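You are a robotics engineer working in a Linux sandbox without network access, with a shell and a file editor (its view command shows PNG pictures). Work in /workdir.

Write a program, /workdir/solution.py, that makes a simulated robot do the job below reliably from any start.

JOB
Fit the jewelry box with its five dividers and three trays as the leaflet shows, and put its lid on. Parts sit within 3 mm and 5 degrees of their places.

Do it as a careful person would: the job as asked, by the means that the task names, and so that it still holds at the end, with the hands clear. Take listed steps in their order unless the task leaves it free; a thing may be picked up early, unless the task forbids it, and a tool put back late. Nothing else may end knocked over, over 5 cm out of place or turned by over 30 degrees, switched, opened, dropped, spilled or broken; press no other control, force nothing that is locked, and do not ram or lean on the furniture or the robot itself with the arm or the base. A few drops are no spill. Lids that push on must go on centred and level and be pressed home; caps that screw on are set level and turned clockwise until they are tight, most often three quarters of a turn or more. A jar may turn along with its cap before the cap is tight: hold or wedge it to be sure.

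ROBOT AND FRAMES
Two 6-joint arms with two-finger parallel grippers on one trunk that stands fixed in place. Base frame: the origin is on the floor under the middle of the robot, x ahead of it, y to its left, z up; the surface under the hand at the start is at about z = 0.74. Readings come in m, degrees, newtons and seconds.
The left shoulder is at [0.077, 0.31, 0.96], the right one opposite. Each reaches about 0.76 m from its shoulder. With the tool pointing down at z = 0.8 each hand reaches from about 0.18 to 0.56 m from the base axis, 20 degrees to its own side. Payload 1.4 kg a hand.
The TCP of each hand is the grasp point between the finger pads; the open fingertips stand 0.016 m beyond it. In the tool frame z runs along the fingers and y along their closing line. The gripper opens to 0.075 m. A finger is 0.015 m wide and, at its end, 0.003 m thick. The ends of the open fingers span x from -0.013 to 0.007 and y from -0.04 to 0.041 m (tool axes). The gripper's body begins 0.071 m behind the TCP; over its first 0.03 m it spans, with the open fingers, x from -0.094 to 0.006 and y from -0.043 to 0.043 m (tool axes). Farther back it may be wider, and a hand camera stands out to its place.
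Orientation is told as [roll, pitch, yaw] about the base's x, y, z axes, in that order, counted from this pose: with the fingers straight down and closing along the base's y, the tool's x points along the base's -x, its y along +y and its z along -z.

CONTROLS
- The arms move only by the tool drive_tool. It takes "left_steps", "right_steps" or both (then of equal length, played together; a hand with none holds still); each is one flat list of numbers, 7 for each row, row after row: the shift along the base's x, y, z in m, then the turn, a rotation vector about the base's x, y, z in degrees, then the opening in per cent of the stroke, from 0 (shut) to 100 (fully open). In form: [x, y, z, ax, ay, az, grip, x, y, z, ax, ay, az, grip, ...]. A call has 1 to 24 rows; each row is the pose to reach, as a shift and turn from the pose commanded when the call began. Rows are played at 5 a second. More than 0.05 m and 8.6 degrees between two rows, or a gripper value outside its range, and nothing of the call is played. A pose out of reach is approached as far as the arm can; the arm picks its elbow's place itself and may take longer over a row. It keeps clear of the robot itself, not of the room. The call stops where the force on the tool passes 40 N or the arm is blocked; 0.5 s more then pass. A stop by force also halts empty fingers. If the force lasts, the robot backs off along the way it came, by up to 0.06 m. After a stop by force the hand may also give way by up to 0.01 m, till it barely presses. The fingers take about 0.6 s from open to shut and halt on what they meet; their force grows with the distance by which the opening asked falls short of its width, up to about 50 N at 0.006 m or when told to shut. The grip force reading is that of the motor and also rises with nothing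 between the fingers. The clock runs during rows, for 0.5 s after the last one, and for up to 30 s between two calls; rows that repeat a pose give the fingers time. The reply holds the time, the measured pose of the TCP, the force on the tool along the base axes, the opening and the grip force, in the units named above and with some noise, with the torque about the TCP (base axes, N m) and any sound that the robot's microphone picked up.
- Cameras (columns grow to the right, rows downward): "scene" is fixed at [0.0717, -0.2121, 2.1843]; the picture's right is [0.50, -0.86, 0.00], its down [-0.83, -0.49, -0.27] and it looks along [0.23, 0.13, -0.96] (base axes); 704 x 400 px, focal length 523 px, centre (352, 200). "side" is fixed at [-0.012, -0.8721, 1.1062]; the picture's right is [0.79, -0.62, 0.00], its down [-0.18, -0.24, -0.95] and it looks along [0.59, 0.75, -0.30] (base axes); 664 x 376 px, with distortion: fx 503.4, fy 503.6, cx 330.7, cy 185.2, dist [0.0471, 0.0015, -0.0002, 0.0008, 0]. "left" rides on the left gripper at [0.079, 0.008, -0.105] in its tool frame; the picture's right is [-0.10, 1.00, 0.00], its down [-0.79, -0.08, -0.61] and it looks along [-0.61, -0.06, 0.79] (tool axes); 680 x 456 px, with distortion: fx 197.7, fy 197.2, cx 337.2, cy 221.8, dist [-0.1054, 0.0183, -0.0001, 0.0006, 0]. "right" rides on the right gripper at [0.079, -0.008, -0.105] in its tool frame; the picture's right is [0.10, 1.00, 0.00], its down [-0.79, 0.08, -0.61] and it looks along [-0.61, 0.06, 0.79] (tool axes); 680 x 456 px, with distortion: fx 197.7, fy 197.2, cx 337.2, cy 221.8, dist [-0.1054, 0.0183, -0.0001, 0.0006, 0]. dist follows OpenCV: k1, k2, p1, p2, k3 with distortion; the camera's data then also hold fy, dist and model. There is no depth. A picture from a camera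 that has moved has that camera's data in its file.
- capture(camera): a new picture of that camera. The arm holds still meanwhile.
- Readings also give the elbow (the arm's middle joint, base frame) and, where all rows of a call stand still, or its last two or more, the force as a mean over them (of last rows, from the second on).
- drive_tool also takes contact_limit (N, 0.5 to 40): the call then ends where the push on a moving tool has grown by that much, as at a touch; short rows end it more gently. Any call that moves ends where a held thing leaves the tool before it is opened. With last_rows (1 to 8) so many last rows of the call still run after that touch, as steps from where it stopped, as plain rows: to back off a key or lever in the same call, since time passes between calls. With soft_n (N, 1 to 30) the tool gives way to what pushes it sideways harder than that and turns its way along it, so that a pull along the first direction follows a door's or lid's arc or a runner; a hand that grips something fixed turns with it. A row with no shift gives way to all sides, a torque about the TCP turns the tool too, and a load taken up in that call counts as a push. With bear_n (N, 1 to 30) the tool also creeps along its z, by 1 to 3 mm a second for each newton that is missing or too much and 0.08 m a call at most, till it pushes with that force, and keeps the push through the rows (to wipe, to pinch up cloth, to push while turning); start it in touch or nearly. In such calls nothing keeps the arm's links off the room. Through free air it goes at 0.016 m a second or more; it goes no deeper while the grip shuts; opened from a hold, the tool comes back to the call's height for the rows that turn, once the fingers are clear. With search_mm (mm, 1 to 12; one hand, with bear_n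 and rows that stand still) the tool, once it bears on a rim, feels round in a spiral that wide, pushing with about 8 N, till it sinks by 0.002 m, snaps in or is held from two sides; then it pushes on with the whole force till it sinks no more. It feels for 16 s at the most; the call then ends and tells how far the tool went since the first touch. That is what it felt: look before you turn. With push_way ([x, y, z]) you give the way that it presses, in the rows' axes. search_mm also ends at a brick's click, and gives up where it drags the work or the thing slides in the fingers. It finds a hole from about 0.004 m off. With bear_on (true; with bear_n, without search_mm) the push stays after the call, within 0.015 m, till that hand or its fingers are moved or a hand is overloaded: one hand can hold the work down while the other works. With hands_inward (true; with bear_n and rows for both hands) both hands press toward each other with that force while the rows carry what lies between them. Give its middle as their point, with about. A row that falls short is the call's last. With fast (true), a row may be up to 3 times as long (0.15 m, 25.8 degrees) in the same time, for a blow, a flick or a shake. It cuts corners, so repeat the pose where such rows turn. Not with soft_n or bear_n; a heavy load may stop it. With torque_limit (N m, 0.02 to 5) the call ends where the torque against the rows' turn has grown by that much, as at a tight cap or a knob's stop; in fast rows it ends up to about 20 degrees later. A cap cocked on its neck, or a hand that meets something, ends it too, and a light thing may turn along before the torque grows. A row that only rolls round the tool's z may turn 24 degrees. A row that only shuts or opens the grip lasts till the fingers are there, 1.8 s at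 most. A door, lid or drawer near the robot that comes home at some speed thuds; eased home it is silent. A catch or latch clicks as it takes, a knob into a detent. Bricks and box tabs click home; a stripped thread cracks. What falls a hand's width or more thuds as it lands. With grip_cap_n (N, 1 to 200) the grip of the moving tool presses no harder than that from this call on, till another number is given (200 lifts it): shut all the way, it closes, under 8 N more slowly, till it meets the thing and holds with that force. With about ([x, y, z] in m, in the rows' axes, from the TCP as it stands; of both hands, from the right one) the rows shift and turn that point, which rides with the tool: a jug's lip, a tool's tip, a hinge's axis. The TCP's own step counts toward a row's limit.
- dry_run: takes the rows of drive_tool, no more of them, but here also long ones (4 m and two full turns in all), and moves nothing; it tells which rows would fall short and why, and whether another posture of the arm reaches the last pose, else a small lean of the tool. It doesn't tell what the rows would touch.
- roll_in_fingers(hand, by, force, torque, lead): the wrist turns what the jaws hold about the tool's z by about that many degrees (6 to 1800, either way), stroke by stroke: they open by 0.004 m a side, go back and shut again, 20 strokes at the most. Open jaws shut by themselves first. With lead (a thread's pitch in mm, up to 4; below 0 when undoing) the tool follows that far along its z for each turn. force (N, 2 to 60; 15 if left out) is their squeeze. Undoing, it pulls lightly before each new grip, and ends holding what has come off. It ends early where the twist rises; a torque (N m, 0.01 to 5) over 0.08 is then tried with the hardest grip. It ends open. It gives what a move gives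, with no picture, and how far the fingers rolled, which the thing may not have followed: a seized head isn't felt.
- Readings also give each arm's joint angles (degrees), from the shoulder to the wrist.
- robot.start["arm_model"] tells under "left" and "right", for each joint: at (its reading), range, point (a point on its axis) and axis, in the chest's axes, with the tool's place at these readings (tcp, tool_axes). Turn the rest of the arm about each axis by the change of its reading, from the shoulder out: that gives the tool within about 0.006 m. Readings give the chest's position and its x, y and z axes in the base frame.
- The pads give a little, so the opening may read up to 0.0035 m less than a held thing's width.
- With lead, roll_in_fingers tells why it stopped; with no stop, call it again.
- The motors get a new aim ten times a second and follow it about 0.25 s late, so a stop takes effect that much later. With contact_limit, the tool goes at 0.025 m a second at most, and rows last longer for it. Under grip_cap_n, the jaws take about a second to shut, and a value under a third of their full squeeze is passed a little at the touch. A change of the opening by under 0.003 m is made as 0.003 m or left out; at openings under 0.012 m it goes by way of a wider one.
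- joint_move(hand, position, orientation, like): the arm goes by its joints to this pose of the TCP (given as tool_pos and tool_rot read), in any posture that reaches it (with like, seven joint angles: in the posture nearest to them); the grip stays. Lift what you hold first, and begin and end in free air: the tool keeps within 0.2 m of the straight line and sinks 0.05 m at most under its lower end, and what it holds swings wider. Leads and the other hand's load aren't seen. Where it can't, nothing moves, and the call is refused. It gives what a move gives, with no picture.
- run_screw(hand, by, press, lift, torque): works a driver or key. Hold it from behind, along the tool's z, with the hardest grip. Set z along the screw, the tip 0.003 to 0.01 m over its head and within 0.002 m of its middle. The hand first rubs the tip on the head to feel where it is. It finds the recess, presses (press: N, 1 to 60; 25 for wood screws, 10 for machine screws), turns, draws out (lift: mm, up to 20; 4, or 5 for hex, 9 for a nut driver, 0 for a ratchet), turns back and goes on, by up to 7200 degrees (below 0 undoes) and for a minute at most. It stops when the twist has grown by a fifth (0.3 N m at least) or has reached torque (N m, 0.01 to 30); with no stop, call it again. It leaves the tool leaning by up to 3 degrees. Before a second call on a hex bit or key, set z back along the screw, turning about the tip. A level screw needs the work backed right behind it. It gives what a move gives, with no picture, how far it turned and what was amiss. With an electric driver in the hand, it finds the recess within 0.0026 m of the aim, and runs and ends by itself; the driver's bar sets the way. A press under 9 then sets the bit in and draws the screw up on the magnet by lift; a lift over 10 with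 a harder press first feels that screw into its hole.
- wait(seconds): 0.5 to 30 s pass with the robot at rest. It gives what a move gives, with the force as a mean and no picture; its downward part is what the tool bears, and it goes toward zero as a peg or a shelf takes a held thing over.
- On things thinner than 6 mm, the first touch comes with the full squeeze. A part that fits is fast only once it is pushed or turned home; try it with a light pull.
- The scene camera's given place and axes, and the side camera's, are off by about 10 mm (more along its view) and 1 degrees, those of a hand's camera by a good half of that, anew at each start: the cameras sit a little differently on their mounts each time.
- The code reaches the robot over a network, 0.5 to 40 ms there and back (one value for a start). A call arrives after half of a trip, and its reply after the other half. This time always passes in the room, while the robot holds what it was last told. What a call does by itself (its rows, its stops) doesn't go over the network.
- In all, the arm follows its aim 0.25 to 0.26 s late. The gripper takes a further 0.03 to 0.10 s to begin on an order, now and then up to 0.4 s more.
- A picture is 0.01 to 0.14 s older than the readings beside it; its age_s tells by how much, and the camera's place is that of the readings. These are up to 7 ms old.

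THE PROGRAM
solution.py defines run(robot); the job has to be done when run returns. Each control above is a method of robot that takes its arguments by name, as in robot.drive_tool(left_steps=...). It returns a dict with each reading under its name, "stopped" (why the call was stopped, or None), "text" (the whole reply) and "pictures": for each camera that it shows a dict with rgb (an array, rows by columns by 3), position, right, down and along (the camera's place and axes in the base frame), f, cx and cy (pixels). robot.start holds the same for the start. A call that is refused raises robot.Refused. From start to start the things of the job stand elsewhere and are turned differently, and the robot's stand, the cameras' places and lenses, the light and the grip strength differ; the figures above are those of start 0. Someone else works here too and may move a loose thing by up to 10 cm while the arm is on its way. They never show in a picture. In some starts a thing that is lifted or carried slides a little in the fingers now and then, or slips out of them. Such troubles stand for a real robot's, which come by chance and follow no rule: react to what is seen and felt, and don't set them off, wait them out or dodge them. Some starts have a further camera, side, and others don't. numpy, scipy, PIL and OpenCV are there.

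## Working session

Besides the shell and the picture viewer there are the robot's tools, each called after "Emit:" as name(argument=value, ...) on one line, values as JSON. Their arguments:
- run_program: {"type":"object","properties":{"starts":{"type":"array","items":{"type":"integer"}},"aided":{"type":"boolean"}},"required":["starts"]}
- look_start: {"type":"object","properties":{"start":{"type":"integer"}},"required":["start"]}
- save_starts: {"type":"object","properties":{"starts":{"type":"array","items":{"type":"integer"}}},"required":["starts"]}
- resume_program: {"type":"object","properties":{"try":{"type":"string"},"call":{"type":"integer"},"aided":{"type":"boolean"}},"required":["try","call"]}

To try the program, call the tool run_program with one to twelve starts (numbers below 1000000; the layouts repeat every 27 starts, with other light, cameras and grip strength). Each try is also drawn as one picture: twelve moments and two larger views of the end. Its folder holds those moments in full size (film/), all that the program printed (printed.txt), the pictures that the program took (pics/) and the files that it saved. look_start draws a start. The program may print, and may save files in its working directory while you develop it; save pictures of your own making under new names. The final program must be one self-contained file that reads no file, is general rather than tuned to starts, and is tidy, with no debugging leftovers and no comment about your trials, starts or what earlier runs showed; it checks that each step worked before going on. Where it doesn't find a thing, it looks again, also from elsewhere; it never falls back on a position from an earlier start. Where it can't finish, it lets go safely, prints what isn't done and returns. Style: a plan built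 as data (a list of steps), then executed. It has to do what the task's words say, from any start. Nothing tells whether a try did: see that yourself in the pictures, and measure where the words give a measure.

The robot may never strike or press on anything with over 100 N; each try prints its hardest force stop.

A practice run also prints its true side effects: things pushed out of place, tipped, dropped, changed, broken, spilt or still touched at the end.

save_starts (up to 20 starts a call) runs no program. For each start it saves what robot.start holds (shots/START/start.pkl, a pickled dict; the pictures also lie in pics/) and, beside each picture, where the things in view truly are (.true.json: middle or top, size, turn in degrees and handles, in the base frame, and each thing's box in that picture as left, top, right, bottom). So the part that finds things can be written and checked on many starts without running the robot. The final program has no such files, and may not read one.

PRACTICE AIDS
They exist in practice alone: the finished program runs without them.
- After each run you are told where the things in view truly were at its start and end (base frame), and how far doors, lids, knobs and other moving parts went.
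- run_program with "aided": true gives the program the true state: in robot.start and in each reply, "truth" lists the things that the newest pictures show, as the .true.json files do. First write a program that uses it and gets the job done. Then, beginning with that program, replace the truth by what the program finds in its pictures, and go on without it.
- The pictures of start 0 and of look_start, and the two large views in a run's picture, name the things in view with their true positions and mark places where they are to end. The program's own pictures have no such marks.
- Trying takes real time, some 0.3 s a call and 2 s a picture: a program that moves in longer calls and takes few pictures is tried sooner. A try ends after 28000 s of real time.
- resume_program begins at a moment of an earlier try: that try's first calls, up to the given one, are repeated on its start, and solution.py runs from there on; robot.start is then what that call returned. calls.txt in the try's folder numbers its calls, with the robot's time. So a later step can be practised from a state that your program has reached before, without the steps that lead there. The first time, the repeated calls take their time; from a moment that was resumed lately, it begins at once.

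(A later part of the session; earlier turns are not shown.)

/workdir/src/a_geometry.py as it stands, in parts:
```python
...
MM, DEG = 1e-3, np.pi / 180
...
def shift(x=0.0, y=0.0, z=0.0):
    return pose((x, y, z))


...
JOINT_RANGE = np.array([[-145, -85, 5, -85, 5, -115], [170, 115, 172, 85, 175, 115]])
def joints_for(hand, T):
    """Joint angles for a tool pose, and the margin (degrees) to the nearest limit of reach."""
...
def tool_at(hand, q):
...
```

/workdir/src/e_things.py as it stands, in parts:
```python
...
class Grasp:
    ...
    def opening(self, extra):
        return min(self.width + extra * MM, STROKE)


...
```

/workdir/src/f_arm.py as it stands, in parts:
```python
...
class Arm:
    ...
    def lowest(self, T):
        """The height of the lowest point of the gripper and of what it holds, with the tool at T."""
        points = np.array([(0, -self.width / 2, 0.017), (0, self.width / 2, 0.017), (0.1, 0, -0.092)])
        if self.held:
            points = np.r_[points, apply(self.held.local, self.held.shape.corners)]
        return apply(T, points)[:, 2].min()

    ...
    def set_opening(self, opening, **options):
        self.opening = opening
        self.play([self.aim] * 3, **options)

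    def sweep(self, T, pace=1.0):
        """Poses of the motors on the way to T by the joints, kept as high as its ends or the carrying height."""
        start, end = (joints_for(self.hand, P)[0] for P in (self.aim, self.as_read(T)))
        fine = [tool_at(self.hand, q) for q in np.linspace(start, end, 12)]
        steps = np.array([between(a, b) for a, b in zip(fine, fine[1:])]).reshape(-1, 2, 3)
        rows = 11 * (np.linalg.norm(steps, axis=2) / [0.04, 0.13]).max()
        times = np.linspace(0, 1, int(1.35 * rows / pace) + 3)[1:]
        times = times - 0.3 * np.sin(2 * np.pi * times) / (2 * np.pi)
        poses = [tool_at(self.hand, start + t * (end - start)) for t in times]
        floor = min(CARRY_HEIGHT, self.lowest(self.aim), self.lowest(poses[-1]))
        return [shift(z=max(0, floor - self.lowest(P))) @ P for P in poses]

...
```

```bash
cd /workdir; cat src/h_work.py src/z_dev.py; cat build.py
```

```text
# ---------------------------------------------------------------- the work

FINGERTIPS = shift(z=10 * MM)
SLIDE = spread(2, 0.2, 2, 0.2, 2, 0.2)     # how a thing may slide between the pads, about the fingertips
NUDGES = ((0, 0), (0, 0), (0, 0), (0, 0.8), (0, -0.8), (1, 0), (-1, 0), (0, 0))     # where to try at the rim (mm)


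class Worker(Cell):

    def find_all(self):
        for arm in self.arms:
            self.calibrate(arm)
        self.survey()
        self.inspect_box()

    def inspect_box(self):
        """A close look at the box, which also tells how far the scene camera is off."""
        if not self.box.located:
            raise Trouble("the box was not found")
        x, y = self.box.T[:2, 3]
        for arm in self.arms:
            self.travel(arm, flat(min(x - 0.06, 0.42), y + 0.06 * SIDE[arm.hand], 0.92, 0) @ turn("y", -10) @ DOWN)
            self.regard(arm, self.box)

    # -- taking and letting go

    def regard(self, arm, thing):
        """Look at a thing that is to be taken; it has to be where it is believed to be."""
        near = [other for other in self.loose() if other is not thing and other.kind.name != "board"
                and np.linalg.norm(other.T[:2, 3] - thing.T[:2, 3]) < 0.16]
        if not self.look(arm, thing, *near)[thing]:
            self.belief.loosen(thing, spread(8, 8, *thing.kind.slack, 6))
            if not self.match(arm.view, arm, thing):
                raise Trouble(f"the {thing.kind.name} is not where it was")

    def approach(self, thing, grasp):
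        arm, T = grasp.arm, grasp.taking(thing.T)
        arm.opening = grasp.opening(30)
        self.travel(arm, T @ shift(z=(CARRY_HEIGHT - arm.lowest(T)) / T[2, 2]))
        self.regard(arm, thing)

    def grip(self, thing, choose):
        """Close a hand on a thing, by the grasp that `choose` gives for its latest pose."""
        grasp = None
        for _ in range(4):
            last, grasp = grasp, choose()
            if grasp is None:
                raise Trouble(f"no grasp reaches the {thing.kind.name}")
            if last and last.arm is grasp.arm and last.tool[:3, 1] @ grasp.tool[:3, 1] > 0.9:
                break
            self.approach(thing, grasp)
        arm = grasp.arm
        arm.opening = grasp.opening(18)
        arm.glide(grasp.taking(thing.T) @ shift(z=-0.032), 0.012)
        self.regard(arm, thing)
        arm.lower(grasp.taking(thing.T), grasp.taking(thing.T)[:3, 2], 4 * MM, limit=4)
        self.regard(arm, thing)
        miss = as_step(inv(grasp.taking(thing.T)) @ arm.tool.T)
        if np.linalg.norm(miss[:3]) > 5 * MM:
            raise Trouble(f"the fingers did not get round the {thing.kind.name}")
        arm.set_opening(0)
        if not -3.6 * MM < arm.width - grasp.width < 4 * MM:
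            raise Trouble(f"the fingers missed the {thing.kind.name}")
        return grasp

    def pick(self, thing, choose):
        grasp = self.grip(thing, choose)
        arm, boxed = grasp.arm, thing.parent is self.box
        off = as_step(inv(arm.tool.T @ FINGERTIPS) @ thing.T @ grasp.tool @ FINGERTIPS) * [1, 0, 1, 0, 1, 0]
        self.belief.put(thing, arm.tool.T @ FINGERTIPS @ as_pose(off) @ inv(grasp.tool @ FINGERTIPS), arm.tool, np.zeros(6))
        self.belief.loosen(thing, spread(1, 1, 1, 1.5, 1, 1.5), arm.tool.T @ FINGERTIPS)
        arm.held, arm.grasp, thing.place = thing, grasp, None
        way = UP - arm.tool.T[:3, 2] * (not boxed)
        arm.draw(0.018 * way / way[2], 0.005)
        self.rise(arm, way=way if boxed else -arm.tool.T[:3, 2])
        self.check_hold(arm)

    def check_hold(self, arm):
        thing = arm.held
        self.belief.loosen(thing, SLIDE, arm.tool.T @ FINGERTIPS)
        if not self.look(arm, thing)[thing]:
            self.belief.loosen(thing, 4 * SLIDE, arm.tool.T @ FINGERTIPS)
            if self.match(arm.view, arm, thing) is False:
                raise Trouble(f"the {thing.kind.name} does not show in the fingers")

    def let_go(self, arm, parent):
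        thing = arm.held
        arm.set_opening(arm.grasp.opening(9))
        self.belief.put(thing, thing.T, parent, spread(0.8, 0.8, 1.5, 2, 1, 0.7))
        arm.held = None
        arm.draw(0.025 * UP, 0.007)
        self.rise(arm)

    # -- the box

    def awkwardness(self, B):
        """How hard it is to reach all places in the box when it stands at B."""
        left, right = self.arms
        total = 0
        for arm, name, x, y in ((left, "long", 0, 20.5), (left, "short", 45, 0), (right, "red", -60, 0), (right, "lid", 0, 0)):
            kind = KINDS[name]
            goal = B @ flat(x * MM, y * MM, (BOX_RIM - kind.ledges[0]) * MM, 90 * (name == "short"))
            total += min(((pitch - kind.pitch) / 15) ** 2 + self.putting(
                arm, grip_pose(*kind.grips[0][:4], pitch), goal, hover_height(kind))[0] for pitch in (5, 15, 25, 35))
        return total

    def crowding(self, start, end):
        """How much the box would crowd other things on its way and at its end: the cost and the worst of them."""
        way, costs = between(start, end), []
        for thing in self.loose():
            if thing is not self.box and np.linalg.norm(thing.T[:2, 3] - end[:2, 3]) < 0.42:
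                points = footprint(thing.shape, thing.T)
                gaps = [gap(self.box.shape, moved(start, way * t), points) for t in np.linspace(0, 1, 6)]
                wanted = 8 * MM if thing.kind.name == "board" else 20 * MM
                short = max(0, min(gaps[0], 8 * MM) - min(gaps)) + max(0, wanted - gaps[-1]) / 2
                costs.append(((short / (5 * MM)) ** 2, thing))
        return sum(cost for cost, _ in costs), max(costs, key=lambda pair: pair[0], default=(0, None))[1]

    def box_site(self):
        """Where the box is best worked on, and what has to make room for it first."""
        now = self.box.T
        sites = [now] + [flat(x, y, now[2, 3], yaw) for x in np.arange(0.32, 0.47, 0.02)
                         for y in np.arange(-0.03, 0.13, 0.025) for yaw in (-102, -90, -78)]
        options = []
        for B in sites:
            cost = self.awkwardness(B) + (B is not now) * (1 + 8 * np.linalg.norm(B[:2, 3] - now[:2, 3]))
            if cost < min((option[0] for option in options), default=np.inf):
                crowding, worst = self.crowding(now, B)
                options.append((cost + crowding, B, None))
                if worst and worst.kind.name in ("red", "green", "blue", "lid"):
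                    worst.located = False
                    options.append((cost + 6 + self.crowding(now, B)[0], B, worst))
                    worst.located = True
        return min(options, key=lambda option: option[0])[1:]

    def bring_box(self):
        """Slide the box to where both arms can work in it."""
        box = self.box
        for _ in range(4):
            if not box.located:
                raise Trouble("the box was not found")
            site, obstacle = self.box_site()
            if obstacle:
                self.set_aside(obstacle, keep_clear=[moved(box.T, between(box.T, site) * t) for t in (0.5, 1)])
            elif np.allclose(site, box.T):
                return
            else:
                self.slide_box(site)

    def slide_box(self, site):
        box = self.box

        def choose():
            found = [(grasp.cost + self.strain(grasp.arm, [grasp.taking(site), shift(z=0.04) @ grasp.taking(site)]), grasp)
                     for grasp in self.grasps(box, box.T, self.arms) if abs(grasp.roll) < 5]
            found = sorted((pair for pair in found if pair[0] < np.inf), key=lambda pair: pair[0])
            return next((grasp for _, grasp in found if self.can_take(box, box.T, grasp)), None)
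        grasp = self.grip(box, choose)
        arm, start, hold = grasp.arm, box.T, inv(box.T) @ grasp.arm.tool.T
        arm.held, arm.grasp = None, grasp
        try:
            arm.play([arm.as_read(B @ hold) for B in line(start, site, 0.008)])
        finally:
            end = arm.tool.T @ inv(hold)
            box.local = moved(start, between(start, end) * [1, 1, 0, 0, 0, 1])
            self.belief.loosen(box, spread(6, 6, 0.3, 0.1, 0.1, 5))
        arm.glide(arm.tool.T)
        arm.set_opening(grasp.opening(20))
        self.rise(arm)
        self.regard(arm, box)

    # -- moving a thing out of the way or into reach

    def resting_places(self, thing, keep_clear):
        """Free level poses for a thing on the table or on a board, nearest first."""
        found = []
        obstacles = [(other.shape, other.T) for other in self.loose() if other is not thing and other.kind.name != "board"]
        obstacles += [(self.box.shape, B) for B in keep_clear]
        for x, y, yaw in itertools.product(np.arange(0.26, 0.56, 0.04), np.arange(-0.48, 0.49, 0.04), range(0, 180, 45)):
            T = flat(x, y, TABLE, yaw)
            points = footprint(thing.shape, T, 0.025)
            if points[:, 0].min() < 0.2 or abs(points[:, 1]).max() > 0.54:
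                continue
            if any(gap(shape, S, points) < 0.035 for shape, S in obstacles):
                continue
            for board in self.loose("board"):
                if gap(BOARD, board.T, points) < 0.012:
                    racked = board.T[1, 3] > self.box.T[1, 3]
                    within = (abs(apply(inv(board.T), points)[:, :2]) < BOARD.bounds[1, :2] - 0.01).all()
                    T = shift(z=BOARD.bounds[1, 2]) @ T if within and not racked else None
                    break
            if T is not None:
                found.append(T)
        return sorted(found, key=lambda T: np.linalg.norm(T[:2, 3] - thing.T[:2, 3]))

    def rest_for(self, thing, arm, tool, keep_clear, goal):
        """Where a thing that is held by a tool pose can be put down so that it can be taken well afterwards."""
        for T in self.resting_places(thing, keep_clear):
            cost, half = self.putting(arm, tool, T, 0.08)
            if cost < 1 and self.room(T @ half @ tool, 0.04, thing) > 0:
                after = self.transfer(thing, T, goal) if goal is not None else next(iter(self.grasps(thing, T, self.arms)), None)
                if after and after.cost < 4:
                    return T @ half
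        raise Trouble(f"there is no room to put the {thing.kind.name} down")

    def set_aside(self, thing, keep_clear=(), goal=None):
        if thing.parent not in (arm.tool for arm in self.arms):
            self.pick(thing, lambda: next((grasp for grasp in self.grasps(thing, thing.T, self.arms)
                                           if self.can_take(thing, thing.T, grasp)), None))
        arm = next(arm for arm in self.arms if arm.held is thing)
        T = self.rest_for(thing, arm, inv(thing.local), keep_clear, goal)
        self.travel(arm, shift(z=CARRY_HEIGHT - T[2, 3]) @ T @ inv(thing.local))
        self.check_hold(arm)
        arm.glide(shift(z=0.02) @ T @ inv(thing.local))
        arm.lower(shift(z=-0.012) @ T @ inv(thing.local), step=2 * MM)
        self.let_go(arm, None)
        self.belief.put(thing, flat(*thing.T[:2, 3], T[2, 3], yaw_of(thing.T)), None, spread(5, 5, 2, 2, 2, 4))
        self.regard(arm, thing)

    # -- putting a part into the box

    def post(self, watcher, arm, poses):
        """Set the free hand where it best sees the box and the held part, which passes through tool poses."""
        view, thing, box = watcher.view, arm.held, self.box
        T = poses[1] @ thing.local
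        points = np.r_[apply(T, thing.shape.points[::len(thing.shape.points) // 20]),
                       apply(box.T, footprint(box.shape, shift(z=BOX_RIM * MM), 0.06)[:-1])]
        busy, holder = np.concatenate([arm.balls(P) for P in poses]), gripper_shape(arm.width)

        def worth(P):
            C = P @ watcher.camera.local
            rays, local = points - C[:3, 3], apply(inv(C), points)
            shown = view.shows(view.pixels(local)) & (unit(local)[:, 2] > 0.45)
            shown &= holder.cast(poses[1], C[:3, 3], rays)[0] > 1
            broadside = np.linalg.norm(np.cross(unit(rays), T[:3, 0]), axis=1)
            return (shown * broadside / np.linalg.norm(rays, axis=1)).sum()

        def is_safe(P):
            return (watcher.margin(P) > 4 and watcher.balls(P)[:, 0].max() < 0.58 and ball_gap(watcher.balls(P), busy) > ARMS_APART + 0.008
                    and self.clearance(watcher, watcher.sweep(P)) > ARMS_APART)

        options = [(1.25 * worth(watcher.tool.T), watcher.tool.T)]
        for bearing, distance, skew, pitch in itertools.product(
                range(60, 161, 20), np.arange(0.18, 0.4, 0.04), range(-50, 51, 25), (0, 25)):
            eye = flat(*box.T[:2, 3], TABLE + 0.2, SIDE[watcher.hand] * bearing) @ shift(x=distance)
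            P = eye @ turn("z", 180 + skew) @ turn("y", -pitch) @ DOWN @ pose(-watcher.camera.local[:3, 3])
            P = shift(z=max(0, CARRY_HEIGHT - watcher.lowest(P))) @ P
            options.append((worth(P), P))
        best = next((P for _, P in sorted(options, key=lambda option: -option[0]) if is_safe(P)), None)
        if best is not None and best is not options[0][1]:
            watcher.opening = 0.012
            self.travel(watcher, best)

    def watch(self, arm, thing):
        """Look at the box and at a part on its way into it with both hands."""
        own = self.look(arm, thing, self.box) if thing is arm.held else self.look(arm, self.box, thing)
        other = self.other(arm)
        second = self.look(other, self.box)
        second[thing] = second[self.box] and self.match(other.view, other, thing)
        if not (own[self.box] or second[self.box]):
            raise Trouble("the box does not show where it should")
        if own[thing] is False and not second[thing]:
            raise Trouble(f"the {thing.kind.name} does not show where it should")

    def seat(self, arm, place, drift):
        """Lower the held part into its place; `drift` tells how far off it keeps along the box at each ledge."""
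        thing = arm.held
        place = place @ self.putting(arm, inv(thing.local), self.box.T @ place, hover_height(thing.kind))[1]
        rim, hover = thing.kind.ledges[0], hover_height(thing.kind) / MM

        def tool(height, aside=0, nudge=(0, 0)):
            return self.box.T @ shift(aside * MM, 0, height * MM) @ place @ shift(*np.multiply(nudge, MM)) @ inv(thing.local)

        def is_below(height):
            self.belief.loosen(thing, SLIDE / 3, arm.tool.T @ FINGERTIPS)
            self.belief.loosen(self.box, spread(0.7, 0.7, 0, 0, 0, 0.3))
            self.watch(arm, thing)
            return apply(inv(self.box.T @ place) @ thing.T, thing.shape.corners[::2])[:, 2].max() < height * MM

        self.travel(arm, tool(hover))
        self.check_hold(arm)
        self.post(self.other(arm), arm, [tool(hover), tool(rim), tool(0)])
        self.watch(arm, thing)
        for nudge in NUDGES:
            arm.glide(tool(rim + 17, drift[0], nudge), 0.003)
            for height in (9, 4):
                arm.lower(tool(rim + height, drift[0], nudge))
                self.watch(arm, thing)
            arm.lower(tool(rim - 5.5, drift[0], nudge), limit=2.5, patience=4)
            if is_below(rim - 2.5):
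                break
            arm.draw(25 * MM * UP, 0.008)
        else:
            raise Trouble(f"the {thing.kind.name} does not pass the rim")
        for attempt in range(8):
            for ledge in thing.kind.ledges[1:]:
                arm.lower(tool(ledge + 6, drift[1]), step=4 * MM, limit=5)
                arm.lower(tool(ledge - 3, drift[1]), limit=3.5, patience=3)
            arm.lower(tool(8), step=4 * MM, limit=5)
            arm.lower(tool(-4), limit=4)
            if is_below(2.2):
                break
            if attempt % 2:
                arm.draw(8 * MM * UP, 0.004)
            arm.wiggle(2 * MM)
        else:
            raise Trouble(f"the {thing.kind.name} does not go down")
        self.let_go(arm, self.box)
        self.watch(arm, thing)

    def is_home(self, thing, place):
        middle = pose(thing.shape.bounds.mean(0))
        misses = [between(place @ half @ middle, thing.local @ middle) for half in (np.eye(4), turn("z", 180))]
        return thing.parent is self.box and any(
            (abs(miss) < spread(thing.kind.leeway, 5, 2.4, 4.5, 4.5, 4.5)).all() for miss in misses)

    def put_in(self, name, x, y, yaw, drift=(0, 0)):
        """Put a part of a kind at its place in the box (mm and degrees in the box's frame)."""
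        place = flat(x * MM, y * MM, (BOX_RIM - KINDS[name].ledges[0]) * MM, yaw)
        parts = [thing for thing in self.of_kind(name) if thing.located and thing.place is None]
        if not parts:
            raise Trouble(f"no {name} was found")
        thing = min(parts, key=lambda part: (part.parent is None, np.linalg.norm(part.T[:2, 3])))
        if not any(arm.held is thing for arm in self.arms):
            if self.transfer(thing, thing.T, self.box.T @ place) is None:
                self.set_aside(thing, goal=self.box.T @ place)
            self.pick(thing, lambda: self.transfer(thing, thing.T, self.box.T @ place))
        self.seat(next(arm for arm in self.arms if arm.held is thing), place, drift)
        if not self.is_home(thing, place):
            raise Trouble(f"the {name} does not sit in its place")
        thing.place = place

    # -- after trouble

    def recover(self):
        for arm in self.arms:
            if arm.held and arm.width < max(arm.grasp.width - 3.6 * MM, 0.6 * MM):
                self.belief.put(arm.held, arm.held.T, None, spread(50, 50, 50, 30, 30, 30))
                arm.held.located, arm.held = False, None
            if arm.held is None and arm.opening == 0:
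                arm.set_opening(arm.width + 0.012)
            self.rise(arm)
        self.survey()

    def put_down(self, arm):
        """Put a held part on a free place, or failing that on whatever lies below."""
        try:
            self.set_aside(arm.held)
        except Trouble:
            if arm.held:
                arm.lower(shift(z=TABLE - 0.01 - arm.lowest(arm.tool.T)) @ arm.tool.T, step=4 * MM)
                self.let_go(arm, None)

    def finish(self):
        for arm in self.arms:
            if arm.held:
                self.put_down(arm)
            self.park(arm)


# ---------------------------------------------------------------- the plan

PLAN = [
    ("find the things", Worker.find_all, ()),
    ("slide the box within reach of both arms", Worker.bring_box, ()),
    ("fit the far long divider", Worker.put_in, ("long", 0, 20.5, 0)),
    ("fit the near long divider", Worker.put_in, ("long", 0, -20.5, 0)),
    ("fit the right short divider", Worker.put_in, ("short", 45, 0, 90)),
    ("fit the middle short divider", Worker.put_in, ("short", 0, 0, 90)),
    ("fit the left short divider", Worker.put_in, ("short", -45, 0, 90)),
    ("put the red tray on the left", Worker.put_in, ("red", -59.5, 0, 0, (3, 0))),
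    ("put the green tray in the middle", Worker.put_in, ("green", -0.3, 0, 0, (3, 2))),
    ("put the blue tray on the right", Worker.put_in, ("blue", 59.4, 0, 0, (-1.5, 0.3))),
    ("put the lid on", Worker.put_in, ("lid", 0, 0, 0)),
]
ATTEMPTS = 3


def run(robot):
    worker, left = Worker(robot), list(PLAN)
    failures = 0
    while left and failures < ATTEMPTS:
        title, action, arguments = left[0]
        try:
            if failures:
                worker.recover()
            action(worker, *arguments)
            left, failures = left[1:], 0
        except (Trouble, robot.Refused) as trouble:
            print(f"{title}: {trouble}")
            failures += 1
    worker.finish()
    print("not done: " + "; ".join(step[0] for step in left) if left else "done")

# ======== dev hooks
import pickle, time, sys, os, traceback
np.set_printoptions(precision=1, suppress=True, linewidth=200)
U6 = spread(1, 1, 1, 1, 1, 1)
class Tap:
    def __init__(s, r):
        s.r, s.start, s.Refused, s.n, s.truth, s.log, s.t = r, r.start, r.Refused, 0, {}, [], 0
    def __getattr__(s, name):
        if name.startswith('__'): raise AttributeError(name)
        def call(**k):
            s.n += 1; r = getattr(s.r, name)(**k); s.t = r.get('time_s', s.t); s.last = r
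            tr = r.get('truth') or []
            s.truth = tr['things'] if isinstance(tr, dict) else tr
            s.log.append((name, k, {a: b for a, b in r.items() if a != 'pictures'}))
            if r.get('stopped') or 'sound' in r.get('text', '').lower() or 'hear' in r.get('text', '').lower(): say('!!', r['stopped'], [l for l in r['text'].splitlines() if ':' not in l[:26] or 'sound' in l.lower()])
            return r
        return call
TAP = None; T0 = time.time()
OUT = []
def say(*a):
    OUT.append(' '.join(['#%d' % TAP.n] + [str(x) for x in a]))
    if TAP.__class__.__name__ != 'Tap': __builtins__['print'](OUT[-1]) if isinstance(__builtins__, dict) else __builtins__.print(OUT[-1])
    else: open('say.txt', 'a').write(OUT[-1] + '\n')
_print = print
def print(*a, **k):
    if TAP.__class__.__name__ == 'Tap': say('PRINT', *a); _print('#%d' % TAP.n, *a, **k)
    else: _print(*a, **k)
def wrap(cls, name, before=None, after=None):
    f = getattr(cls, name)
    def g(s, *a, **k):
        if before: before(s, *a, **k)
        r = f(s, *a, **k)
        if after: after(s, r, *a, **k)
        return r
    setattr(cls, name, g)
    for i, st in enumerate(PLAN):
        if st[1] is f: PLAN[i] = (st[0], g, st[2])
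FITS = []
_fe = fit_edges
def fit_edges(view, edges, expected, doubt, around=None):
    f = _fe(view, edges, expected, doubt, around); FITS.append((edges, f, expected)); return f
class Dump(pickle.Pickler):
    def persistent_id(s, o):
        if isinstance(o, type) and o.__name__ in ('Worker', 'Arm', 'Frame', 'Belief', 'Thing', 'Grasp', 'View', 'Tap'): return 'class', o.__name__
        if isinstance(o, Kind): return 'kind', o.name
        if isinstance(o, Shape): return 'shape', next(k for k in KINDS if KINDS[k].shape is o)
        if isinstance(o, Tap): return 'tap', ''
class Load(pickle.Unpickler):
    def persistent_load(s, p): return {'class': lambda n: globals()[n], 'kind': KINDS.get, 'shape': lambda n: KINDS[n].shape, 'tap': lambda n: TAP}[p[0]](p[1])
def snapshot(s, tag):
    views = [a.view for a in s.arms]
    for a in s.arms: a.view = None
    os.makedirs('snap', exist_ok=True)
    with open('snap/%s_%04d.pkl' % (tag, TAP.n), 'wb') as f: Dump(f).dump(s)
    for a, v in zip(s.arms, views): a.view = v
_pic = Cell.picture
def picture(s, camera):
    p = _pic(s, camera); snapshot(s, 'snap'); return p
Cell.picture = picture
_match = Cell.match
def match(s, view, arm, thing):
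    k = len(FITS); r = _match(s, view, arm, thing)
    NOTE.append(thing.kind.name + (':-' if len(FITS) == k else ':%s%.2f/%d/s%.0f' % ('' if r else 'X', FITS[-1][1].agreement, len(FITS[-1][0].points), FITS[-1][1].surprise) + '+' * (len(FITS) - k - 1)))
    if not INLOOK: say('  rematch', NOTE.pop(), *(['rel', rel(s, thing)] if GOAL[0] is not None and thing is not s.box else []))
    return r
Cell.match = match
NOTE = []; INLOOK = False; GOAL = [None]
def rel(s, thing):
    return min((between(GOAL[0] @ h, inv(s.box.T) @ thing.T) / U6 for h in (np.eye(4), turn('z', 180))), key=lambda d: abs(d[5]))
_look = Cell.look
def look(s, arm, *things):
    global INLOOK
    NOTE.clear(); FITS.clear(); INLOOK = True; r = _look(s, arm, *things); INLOOK = False
    part = [t for t in things if t is not s.box][:1]
    say('look', arm.hand[0].upper(), ' '.join(NOTE), *(['rel', rel(s, part[0])] if GOAL[0] is not None and s.box in things and part else []))
    return r
Cell.look = look
def b_seat(s, arm, place, *a): GOAL[0] = place; snapshot(s, 'seat')
wrap(Worker, 'seat', b_seat, lambda s, r, *a: GOAL.__setitem__(0, None))
def b_put(s, *a): GOAL[0] = None; say('==== put_in', a, 't=%.0f real=%.0f' % (TAP.t, time.time() - T0)); snapshot(s, 'step')
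def true_rel(s, *_):
    if not TAP.truth: return
    b = [x for x in TAP.truth if x['name'] == 'jewelry box']
    if b:
        B = flat(*b[0]['centre'][:2], TABLE, b[0]['yaw'])
        say('truth', [(x['name'][:5], *(apply(inv(B), np.array(x['centre'])) / MM).round(1).tolist(), x['tilt']) for x in TAP.truth if x is not b[0] and np.hypot(*np.subtract(x['centre'], b[0]['centre'])[:2]) < .08])
wrap(Worker, 'put_in', b_put, true_rel)
wrap(Worker, 'approach', lambda s, t, g: say('approach', t.kind.name, g.arm.hand, 'pitch %.0f roll %d w %.1f cost %.1f' % (np.arccos(-g.tool[2, 2]) / DEG, g.roll, g.width / MM, g.cost), t.T[:3, 3] / MM, '%.0f' % yaw_of(t.T)))
wrap(Worker, 'grip', None, lambda s, g, t, c: say('gripped w %.1f' % (g.arm.width / MM), 'miss', as_step(inv(g.taking(t.T)) @ g.arm.tool.T) / U6, 'err', between(g.arm.read, g.arm.tool.T) / U6))
wrap(Worker, 'check_hold', None, lambda s, r, a: say('hold', as_step(inv(FINGERTIPS) @ a.held.local @ a.grasp.tool @ FINGERTIPS) / U6, 'w %.1f' % (a.width / MM)))
wrap(Worker, 'slide_box', lambda s, B: say('slide', s.box.T[:2, 3] / MM, '%.0f' % yaw_of(s.box.T), '->', B[:2, 3] / MM, '%.0f' % yaw_of(B)), lambda s, r, B: say('box at', s.box.T[:3, 3] / MM, '%.0f' % yaw_of(s.box.T)))
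wrap(Cell, 'survey', None, lambda s, r: say('survey', ' '.join('%s(%.0f,%.0f,%.0f)' % (t.kind.name, *t.T[:2, 3] / MM, yaw_of(t.T)) if t.located else t.kind.name + '?' for t in s.things if t.parent is None)))
TRACE = []
def a_play(a, r, aims, **k):
    if GOAL[0] is not None and a.held: d = rel(WORKER[0], a.held); TRACE.append('%.1f,%.1f,%.1f|%.1f f%.1f' % (d[0], d[1], d[2], d[5], a.push(-UP)))
wrap(Arm, 'play', None, a_play)
def a_lower(a, r, *x, **k):
    if GOAL[0] is not None and a.held and (VERBOSE or not r or k.get('patience')): say('   lower', r, len(TRACE), ' ; '.join(TRACE[-(7 if k.get('patience') else 2):]), 'F', np.array(TAP.last.get(a.hand + '_force', 0)))
    TRACE.clear()
wrap(Arm, 'lower', None, a_lower)
wrap(Arm, 'wiggle', lambda *a: say('   wiggle'))
WORKER = [None]; VERBOSE = False
wrap(Worker, '__init__', None, lambda s, r, *a: WORKER.__setitem__(0, s))
_run = run
def run(robot):
    global TAP
    TAP = Tap(robot)
    try: _run(TAP)
    except Exception: print(traceback.format_exc())
    finally: pickle.dump(TAP.log, open('log.pkl', 'wb')); print('end t=%.0f real=%.0f' % (TAP.t, time.time() - T0))
import sys,glob
def text(): return ''.join(open(f).read() for f in sorted(glob.glob('/workdir/src/[a-y]_*.py'))).rstrip()+'\n'
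if __name__=='__main__':
    t=text(); open('/workdir/tmp/main.py','w').write(t)
    if len(sys.argv)>1:
        if sys.argv[1]=='dev': t+='\n'+open('/workdir/src/z_dev.py').read()
        for f in sys.argv[2:]: t+='\n'+open(f).read()
        open('/workdir/solution.py','w').write(t)
    print(len(t.splitlines()),'lines')
```

```bash
cd /workdir; python - <<'E'
import re
p='src/a_geometry.py'; s=open(p).read()
s=s.rstrip()+'''


def within_limits(hand, T):
    """The pose T, or one near it that keeps all joints inside their ranges."""
    return tool_at(hand, joints_for(hand, T)[0].clip(JOINT_RANGE[0] + 0.5, JOINT_RANGE[1] - 0.5))


'''
open(p,'w').write(s)
p='src/f_arm.py'; s=open(p).read()
s=s.replace("return [shift(z=max(0, floor - self.lowest(P))) @ P for P in poses]","return [within_limits(self.hand, shift(z=max(0, floor - self.lowest(P))) @ P) for P in poses]")
open(p,'w').write(s)
p='src/h_work.py'; s=open(p).read()
s=s.replace('''        if not -3.6 * MM < arm.width - grasp.width < 4 * MM:
            raise''','''        if not -3.6 * MM < arm.width - grasp.width < 4 * MM:
            arm.set_opening(grasp.opening(18))
            raise''')
open(p,'w').write(s)
E
python build.py dev; cat runs/017_start1/say.txt | tail -40 | cut -c1-260
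```

```text
1612 lines
#641 ==== put_in ('lid', 0, 0, 0) t=589 real=675
#641 approach lid right pitch 40 roll 0 w 55.0 cost 4.8 [ 713.9 -263.1  748.1] 78
#643 look R lid:0.70/372/s0+++
#645 look R lid:0.63/318/s1+++
#655 look R lid:0.61/319/s6+++
#656 PRINT put the lid on: the fingers missed the lid
#660 survey box(386,73,-77) board(577,393,88) board(585,-218,88) lid(714,-265,78)
#660 ==== put_in ('lid', 0, 0, 0) t=617 real=698
#660 approach lid right pitch 40 roll 0 w 55.0 cost 4.8 [ 714.1 -264.7  747.9] 78
#662 look R lid:0.71/371/s0+++
#664 look R lid:0.63/311/s2+++
#674 look R lid:0.60/316/s1+++
#675 PRINT put the lid on: the fingers missed the lid
#676 !! stopped in row 4 (right hand): the held thing left the tool; the commanded pose is now the measured one ["right joints allow a turn about the tool's z of: [100.0, -130.0]", 'stopped in row 4 (right hand): the held thing left the tool; the commanded pos
#676 PRINT Traceback (most recent call last):
  File "solution.py", line 1591, in run
    try: _run(TAP)
         ~~~~^^^^^
  File "solution.py", line 1480, in run
    worker.finish()
    ~~~~~~~~~~~~~^^
  File "solution.py", line 1446, in finish
    self.park(arm)
    ~~~~~~~~~^^^^^
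  File "solution.py", line 1026, in park
    self.rise(arm)
    ~~~~~~~~~^^^^^
  File "solution.py", line 1022, in rise
    arm.draw(lift - UP * arm.lag()[2], 0.02)
    ~~~~~~~~^^^^^^^^^^^^^^^^^^^^^^^^^^^^^^^^
  File "solution.py", line 829, in draw
    self.play(line(self.aim, pose(way) @ self.aim, step))
    ~~~~~~~~~^^^^^^^^^^^^^^^^^^^^^^^^^^^^^^^^^^^^^^^^^^^^
  File "solution.py", line 1515, in g
    r = f(s, *a, **k)
  File "solution.py", line 804, in play
    raise Trouble(f"the {self.hand} arm stopped: {reply['stopped'] or 'out of reach'}")
<run_path>.Trouble: the right arm stopped: stopped in row 4 (right hand): the held thing left the tool; the commanded pose is now the measured one

#676 PRINT end t=637 real=715
```

Emit:
run_program(starts=[1,7,17,2,22,9,13,25], aided=true)

```text
start 1: the program ran to its end; ended at 875 s after 890 calls; force stops 0; side effects: none; picture: runs/018_start1/film.png
truly, at the start (base frame, m): jewelry box middle [0.503, 0.11, 0.771], turned -72.0 degrees; long divider middle [0.594, 0.389, 0.763], turned -92.0 degrees; long divider middle [0.642, 0.387, 0.763], turned -92.0 degrees; short divider middle [0.45, 0.395, 0.763], turned -92.0 degrees; short divider middle [0.498, 0.393, 0.763], turned -92.0 degrees; short divider middle [0.546, 0.391, 0.763], turned -92.0 degrees; red-lined tray middle [0.545, -0.28, 0.758], turned 35.0 degrees; green-lined tray middle [0.683, 0.01, 0.749], turned -117.0 degrees; blue-lined tray middle [0.471, -0.121, 0.758], turned 48.0 degrees; jewelry box lid middle [0.706, -0.259, 0.766], turned 78.0 degrees; tray board middle [0.579, -0.215, 0.744], turned -92.0 degrees
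truly, at the end (base frame, m): jewelry box middle [0.414, 0.051, 0.771], turned -77.0 degrees; long divider middle [0.434, 0.055, 0.762], turned -77.0 degrees; long divider middle [0.394, 0.047, 0.762], turned -77.0 degrees; short divider middle [0.423, 0.007, 0.762], turned -168.0 degrees; short divider middle [0.414, 0.051, 0.762], turned -167.0 degrees; short divider middle [0.404, 0.095, 0.762], turned -168.0 degrees; red-lined tray middle [0.401, 0.11, 0.785], turned 103.0 degrees; green-lined tray middle [0.413, 0.051, 0.785], turned 103.0 degrees; blue-lined tray middle [0.426, -0.006, 0.785], turned 103.0 degrees; jewelry box lid middle [0.413, 0.051, 0.814], turned 103.0 degrees; divider board middle [0.574, 0.39, 0.749], turned -92.0 degrees
#366 fit the middle short divider: the short does not sit in its place
#689 put the green tray in the middle: the green does not go down
#695 put the green tray in the middle: the left arm stopped: stopped in row 17 (left hand): the held thing left the tool; the commanded pose is now the measured one
#890 done
#890 end t=875 real=1069

start 7: the program ran to its end; ended at 632 s after 676 calls; force stops 0; side effects: none; picture: runs/018_start7/film.png
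truly, at the start (base frame, m): jewelry box middle [0.554, 0.078, 0.771], turned -104.0 degrees; long divider middle [0.602, 0.389, 0.763], turned -91.0 degrees; long divider middle [0.65, 0.388, 0.763], turned -91.0 degrees; short divider middle [0.458, 0.39, 0.763], turned -91.0 degrees; short divider middle [0.506, 0.389, 0.763], turned -91.0 degrees; short divider middle [0.554, 0.389, 0.763], turned -91.0 degrees; red-lined tray middle [0.491, -0.358, 0.758], turned 80.0 degrees; green-lined tray middle [0.381, -0.096, 0.754], turned -93.0 degrees; blue-lined tray middle [0.443, -0.235, 0.758], turned -2.0 degrees; jewelry box lid middle [0.721, -0.269, 0.766], turned 130.0 degrees; tray board middle [0.578, -0.224, 0.744], turned -91.0 degrees
truly, at the end (base frame, m): jewelry box middle [0.373, 0.065, 0.771], turned -87.0 degrees; long divider middle [0.394, 0.067, 0.762], turned -87.0 degrees; long divider middle [0.353, 0.065, 0.762], turned -87.0 degrees; short divider middle [0.376, 0.021, 0.762], turned -177.0 degrees; short divider middle [0.374, 0.066, 0.762], turned -177.0 degrees; short divider middle [0.372, 0.111, 0.762], turned 3.0 degrees; red-lined tray middle [0.37, 0.123, 0.785], turned 92.0 degrees; green-lined tray middle [0.373, 0.066, 0.785], turned -87.0 degrees; blue-lined tray middle [0.376, 0.006, 0.785], turned 93.0 degrees; jewelry box lid middle [0.374, 0.065, 0.814], turned 93.0 degrees; divider board middle [0.572, 0.387, 0.749], turned -91.0 degrees
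#676 done
#676 end t=632 real=834

start 17: the program ran to its end; ended at 950 s after 937 calls; force stops 0; side effects: none; picture: runs/018_start17/film.png
truly, at the start (base frame, m): jewelry box middle [0.521, 0.017, 0.771], turned -87.0 degrees; long divider middle [0.546, 0.301, 0.763], turned -93.0 degrees; long divider middle [0.594, 0.298, 0.763], turned -93.0 degrees; short divider middle [0.402, 0.307, 0.763], turned -93.0 degrees; short divider middle [0.45, 0.305, 0.763], turned -93.0 degrees; short divider middle [0.498, 0.303, 0.763], turned -93.0 degrees; red-lined tray middle [0.489, -0.344, 0.758], turned 141.0 degrees; green-lined tray middle [0.369, -0.094, 0.749], turned 161.0 degrees; blue-lined tray middle [0.536, -0.555, 0.749], turned 91.0 degrees; jewelry box lid middle [0.68, -0.387, 0.766], turned -119.0 degrees; divider board middle [0.522, 0.302, 0.749], turned -93.0 degrees; tray board middle [0.53, -0.325, 0.744], turned -90.0 degrees
truly, at the end (base frame, m): jewelry box middle [0.409, 0.017, 0.771], turned -101.0 degrees; long divider middle [0.429, 0.013, 0.762], turned 79.0 degrees; long divider middle [0.389, 0.021, 0.762], turned -101.0 degrees; short divider middle [0.4, -0.027, 0.762], turned 169.0 degrees; short divider middle [0.409, 0.017, 0.762], turned 169.0 degrees; short divider middle [0.418, 0.061, 0.762], turned 169.0 degrees; red-lined tray middle [0.421, 0.075, 0.785], turned -101.0 degrees; green-lined tray middle [0.408, 0.016, 0.785], turned 79.0 degrees; blue-lined tray middle [0.397, -0.042, 0.785], turned -101.0 degrees; jewelry box lid middle [0.408, 0.018, 0.814], turned -101.0 degrees; tray board middle [0.53, -0.325, 0.744], turned -90.0 degrees; divider board middle [0.524, 0.302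, 0.749], turned -93.0 degrees
#299 fit the right short divider: the short does not sit in its place
#470 fit the middle short divider: the short does not sit in its place
#649 put the red tray on the left: the red is not where it was
#937 done
#937 end t=950 real=1120

start 2: the program ran to its end; ended at 752 s after 763 calls; force stops 0; side effects: none; picture: runs/018_start2/film.png
truly, at the start (base frame, m): jewelry box middle [0.514, 0.123, 0.771], turned -97.0 degrees; long divider middle [0.541, 0.443, 0.763], turned -104.0 degrees; long divider middle [0.588, 0.432, 0.763], turned -104.0 degrees; short divider middle [0.402, 0.477, 0.763], turned -104.0 degrees; short divider middle [0.448, 0.466, 0.763], turned -104.0 degrees; short divider middle [0.495, 0.454, 0.763], turned -104.0 degrees; red-lined tray middle [0.319, 0.011, 0.754], turned 88.0 degrees; green-lined tray middle [0.347, -0.091, 0.757], turned -65.0 degrees; blue-lined tray middle [0.562, -0.108, 0.758], turned 162.0 degrees; jewelry box lid middle [0.386, -0.319, 0.764], turned -111.0 degrees; tray board middle [0.507, -0.162, 0.744], turned -93.0 degrees; divider board middle [0.518, 0.449, 0.749], turned -104.0 degrees
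truly, at the end (base frame, m): jewelry box middle [0.327, 0.092, 0.771], turned -79.0 degrees; long divider middle [0.347, 0.096, 0.762], turned 101.0 degrees; long divider middle [0.307, 0.088, 0.762], turned 101.0 degrees; short divider middle [0.336, 0.048, 0.762], turned -169.0 degrees; short divider middle [0.327, 0.091, 0.762], turned -169.0 degrees; short divider middle [0.318, 0.136, 0.762], turned -169.0 degrees; red-lined tray middle [0.316, 0.151, 0.785], turned -79.0 degrees; green-lined tray middle [0.327, 0.091, 0.785], turned -79.0 degrees; blue-lined tray middle [0.338, 0.034, 0.785], turned -79.0 degrees; jewelry box lid middle [0.327, 0.092, 0.814], turned -79.0 degrees; divider board middle [0.519, 0.448, 0.749], turned -104.0 degrees
#763 done
#763 end t=752 real=924

start 22: the program ran to its end; ended at 451 s after 470 calls; force stops 0; side effects: none; picture: runs/018_start22/film.png
truly, at the start (base frame, m): jewelry box middle [0.466, 0.167, 0.771], turned -78.0 degrees; long divider middle [0.55, 0.446, 0.763], turned -90.0 degrees; long divider middle [0.598, 0.446, 0.763], turned -90.0 degrees; short divider middle [0.406, 0.445, 0.763], turned -90.0 degrees; short divider middle [0.454, 0.445, 0.763], turned -90.0 degrees; short divider middle [0.502, 0.445, 0.763], turned -90.0 degrees; red-lined tray middle [0.299, -0.308, 0.749], turned 48.0 degrees; green-lined tray middle [0.462, -0.025, 0.755], turned 91.0 degrees; blue-lined tray middle [0.453, -0.177, 0.758], turned -90.0 degrees; jewelry box lid middle [0.692, -0.216, 0.766], turned -30.0 degrees; tray board middle [0.535, -0.177, 0.744], turned -90.0 degrees; divider board middle [0.526, 0.446, 0.749], turned -90.0 degrees
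truly, at the end (base frame, m): jewelry box middle [0.357, 0.118, 0.771], turned -79.0 degrees; long divider middle [0.377, 0.121, 0.762], turned -79.0 degrees; long divider middle [0.337, 0.114, 0.762], turned -79.0 degrees; short divider middle [0.366, 0.073, 0.762], turned -169.0 degrees; short divider middle [0.357, 0.117, 0.762], turned -169.0 degrees; short divider middle [0.348, 0.161, 0.762], turned 10.0 degrees; red-lined tray middle [0.341, 0.169, 0.808], turned -55.0 degrees; green-lined tray middle [0.462, -0.025, 0.755], turned 91.0 degrees; blue-lined tray middle [0.453, -0.177, 0.758], turned -90.0 degrees; jewelry box lid middle [0.692, -0.216, 0.766], turned -30.0 degrees; divider board middle [0.531, 0.445, 0.749], turned -90.0 degrees
#457 put the red tray on the left: the right arm stopped: out of reach
#458 put the red tray on the left: the right arm stopped: out of reach
#459 put the red tray on the left: the right arm stopped: out of reach
#470 not done: put the red tray on the left; put the green tray in the middle; put the blue tray on the right; put the lid on
#470 end t=451 real=594

start 9: the program ran to its end; ended at 691 s after 723 calls; force stops 0; side effects: none; picture: runs/018_start9/film.png
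truly, at the start (base frame, m): jewelry box middle [0.502, 0.008, 0.771], turned -86.0 degrees; long divider middle [0.559, 0.282, 0.763], turned -91.0 degrees; long divider middle [0.607, 0.282, 0.763], turned -91.0 degrees; short divider middle [0.415, 0.284, 0.763], turned -91.0 degrees; short divider middle [0.463, 0.284, 0.763], turned -91.0 degrees; short divider middle [0.511, 0.283, 0.763], turned -91.0 degrees; red-lined tray middle [0.436, -0.478, 0.757], turned 19.0 degrees; green-lined tray middle [0.556, -0.207, 0.758], turned 91.0 degrees; blue-lined tray middle [0.327, -0.122, 0.749], turned 83.0 degrees; jewelry box lid middle [0.65, -0.355, 0.766], turned 165.0 degrees; divider board middle [0.535, 0.283, 0.749], turned -91.0 degrees; tray board middle [0.524, -0.335, 0.744], turned -96.0 degrees
truly, at the end (base frame, m): jewelry box middle [0.427, 0.018, 0.771], turned -100.0 degrees; long divider middle [0.447, 0.015, 0.762], turned 80.0 degrees; long divider middle [0.407, 0.022, 0.762], turned 80.0 degrees; short divider middle [0.419, -0.026, 0.762], turned 170.0 degrees; short divider middle [0.427, 0.018, 0.762], turned 170.0 degrees; short divider middle [0.435, 0.063, 0.762], turned 170.0 degrees; red-lined tray middle [0.438, 0.077, 0.785], turned 80.0 degrees; green-lined tray middle [0.428, 0.018, 0.785], turned 80.0 degrees; blue-lined tray middle [0.417, -0.04, 0.785], turned 80.0 degrees; jewelry box lid middle [0.427, 0.019, 0.814], turned -100.0 degrees; tray board middle [0.524, -0.335, 0.744], turned -96.0 degrees; divider board middle [0.537, 0.283, 0.749], turned -91.0 degrees
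#723 done
#723 end t=691 real=877

start 13: the program ran to its end; ended at 633 s after 677 calls; force stops 0; side effects: none; picture: runs/018_start13/film.png
truly, at the start (base frame, m): jewelry box middle [0.458, -0.024, 0.771], turned -82.0 degrees; long divider middle [0.555, 0.284, 0.763], turned -94.0 degrees; long divider middle [0.603, 0.281, 0.763], turned -94.0 degrees; short divider middle [0.411, 0.295, 0.763], turned -94.0 degrees; short divider middle [0.459, 0.291, 0.763], turned -94.0 degrees; short divider middle [0.507, 0.288, 0.763], turned -94.0 degrees; red-lined tray middle [0.401, -0.435, 0.758], turned -110.0 degrees; green-lined tray middle [0.617, -0.167, 0.758], turned -173.0 degrees; blue-lined tray middle [0.457, -0.335, 0.758], turned 91.0 degrees; jewelry box lid middle [0.673, -0.376, 0.766], turned 0.0 degrees; tray board middle [0.523, -0.309, 0.744], turned -91.0 degrees; divider board middle [0.531, 0.286, 0.749], turned -94.0 degrees
truly, at the end (base frame, m): jewelry box middle [0.4, -0.004, 0.771], turned -102.0 degrees; long divider middle [0.42, -0.008, 0.762], turned 78.0 degrees; long divider middle [0.38, 0.001, 0.762], turned 78.0 degrees; short divider middle [0.39, -0.047, 0.762], turned 168.0 degrees; short divider middle [0.399, -0.003, 0.762], turned 168.0 degrees; short divider middle [0.409, 0.041, 0.762], turned 168.0 degrees; red-lined tray middle [0.413, 0.054, 0.785], turned -102.0 degrees; green-lined tray middle [0.4, -0.003, 0.785], turned -102.0 degrees; blue-lined tray middle [0.387, -0.062, 0.785], turned 78.0 degrees; jewelry box lid middle [0.396, 0.001, 0.819], turned 78.0 degrees; tray board middle [0.523, -0.309, 0.744], turned -91.0 degrees; divider board middle [0.532, 0.286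, 0.749], turned -94.0 degrees
#677 done
#677 end t=633 real=818

start 25: the program ran to its end; ended at 766 s after 787 calls; force stops 0; side effects: none; picture: runs/018_start25/film.png
truly, at the start (base frame, m): jewelry box middle [0.549, 0.094, 0.771], turned -113.0 degrees; long divider middle [0.617, 0.385, 0.763], turned -90.0 degrees; long divider middle [0.665, 0.385, 0.763], turned -90.0 degrees; short divider middle [0.473, 0.385, 0.763], turned -90.0 degrees; short divider middle [0.521, 0.385, 0.763], turned -90.0 degrees; short divider middle [0.569, 0.385, 0.763], turned -90.0 degrees; red-lined tray middle [0.368, -0.313, 0.756], turned -96.0 degrees; green-lined tray middle [0.36, -0.041, 0.753], turned 86.0 degrees; blue-lined tray middle [0.45, -0.182, 0.758], turned 72.0 degrees; jewelry box lid middle [0.7, -0.264, 0.766], turned 27.0 degrees; tray board middle [0.548, -0.221, 0.744], turned -94.0 degrees; divider board middle [0.593, 0.385, 0.749], turned -90.0 degrees
truly, at the end (base frame, m): jewelry box middle [0.362, 0.125, 0.771], turned -103.0 degrees; long divider middle [0.382, 0.121, 0.762], turned 78.0 degrees; long divider middle [0.342, 0.13, 0.762], turned 78.0 degrees; short divider middle [0.353, 0.081, 0.762], turned 167.0 degrees; short divider middle [0.362, 0.125, 0.762], turned 167.0 degrees; short divider middle [0.372, 0.168, 0.762], turned 167.0 degrees; red-lined tray middle [0.375, 0.182, 0.785], turned -102.0 degrees; green-lined tray middle [0.362, 0.125, 0.785], turned 77.0 degrees; blue-lined tray middle [0.35, 0.067, 0.785], turned 77.0 degrees; jewelry box lid middle [0.363, 0.131, 0.817], turned 78.0 degrees; divider board middle [0.587, 0.384, 0.749], turned -90.0 degrees
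#671 put the lid on: the right arm stopped: stopped in row 5 (right hand): the held thing left the tool; the commanded pose is now the measured one
#711 put the lid on: the box does not show where it should
#787 done
#787 end t=766 real=969
```

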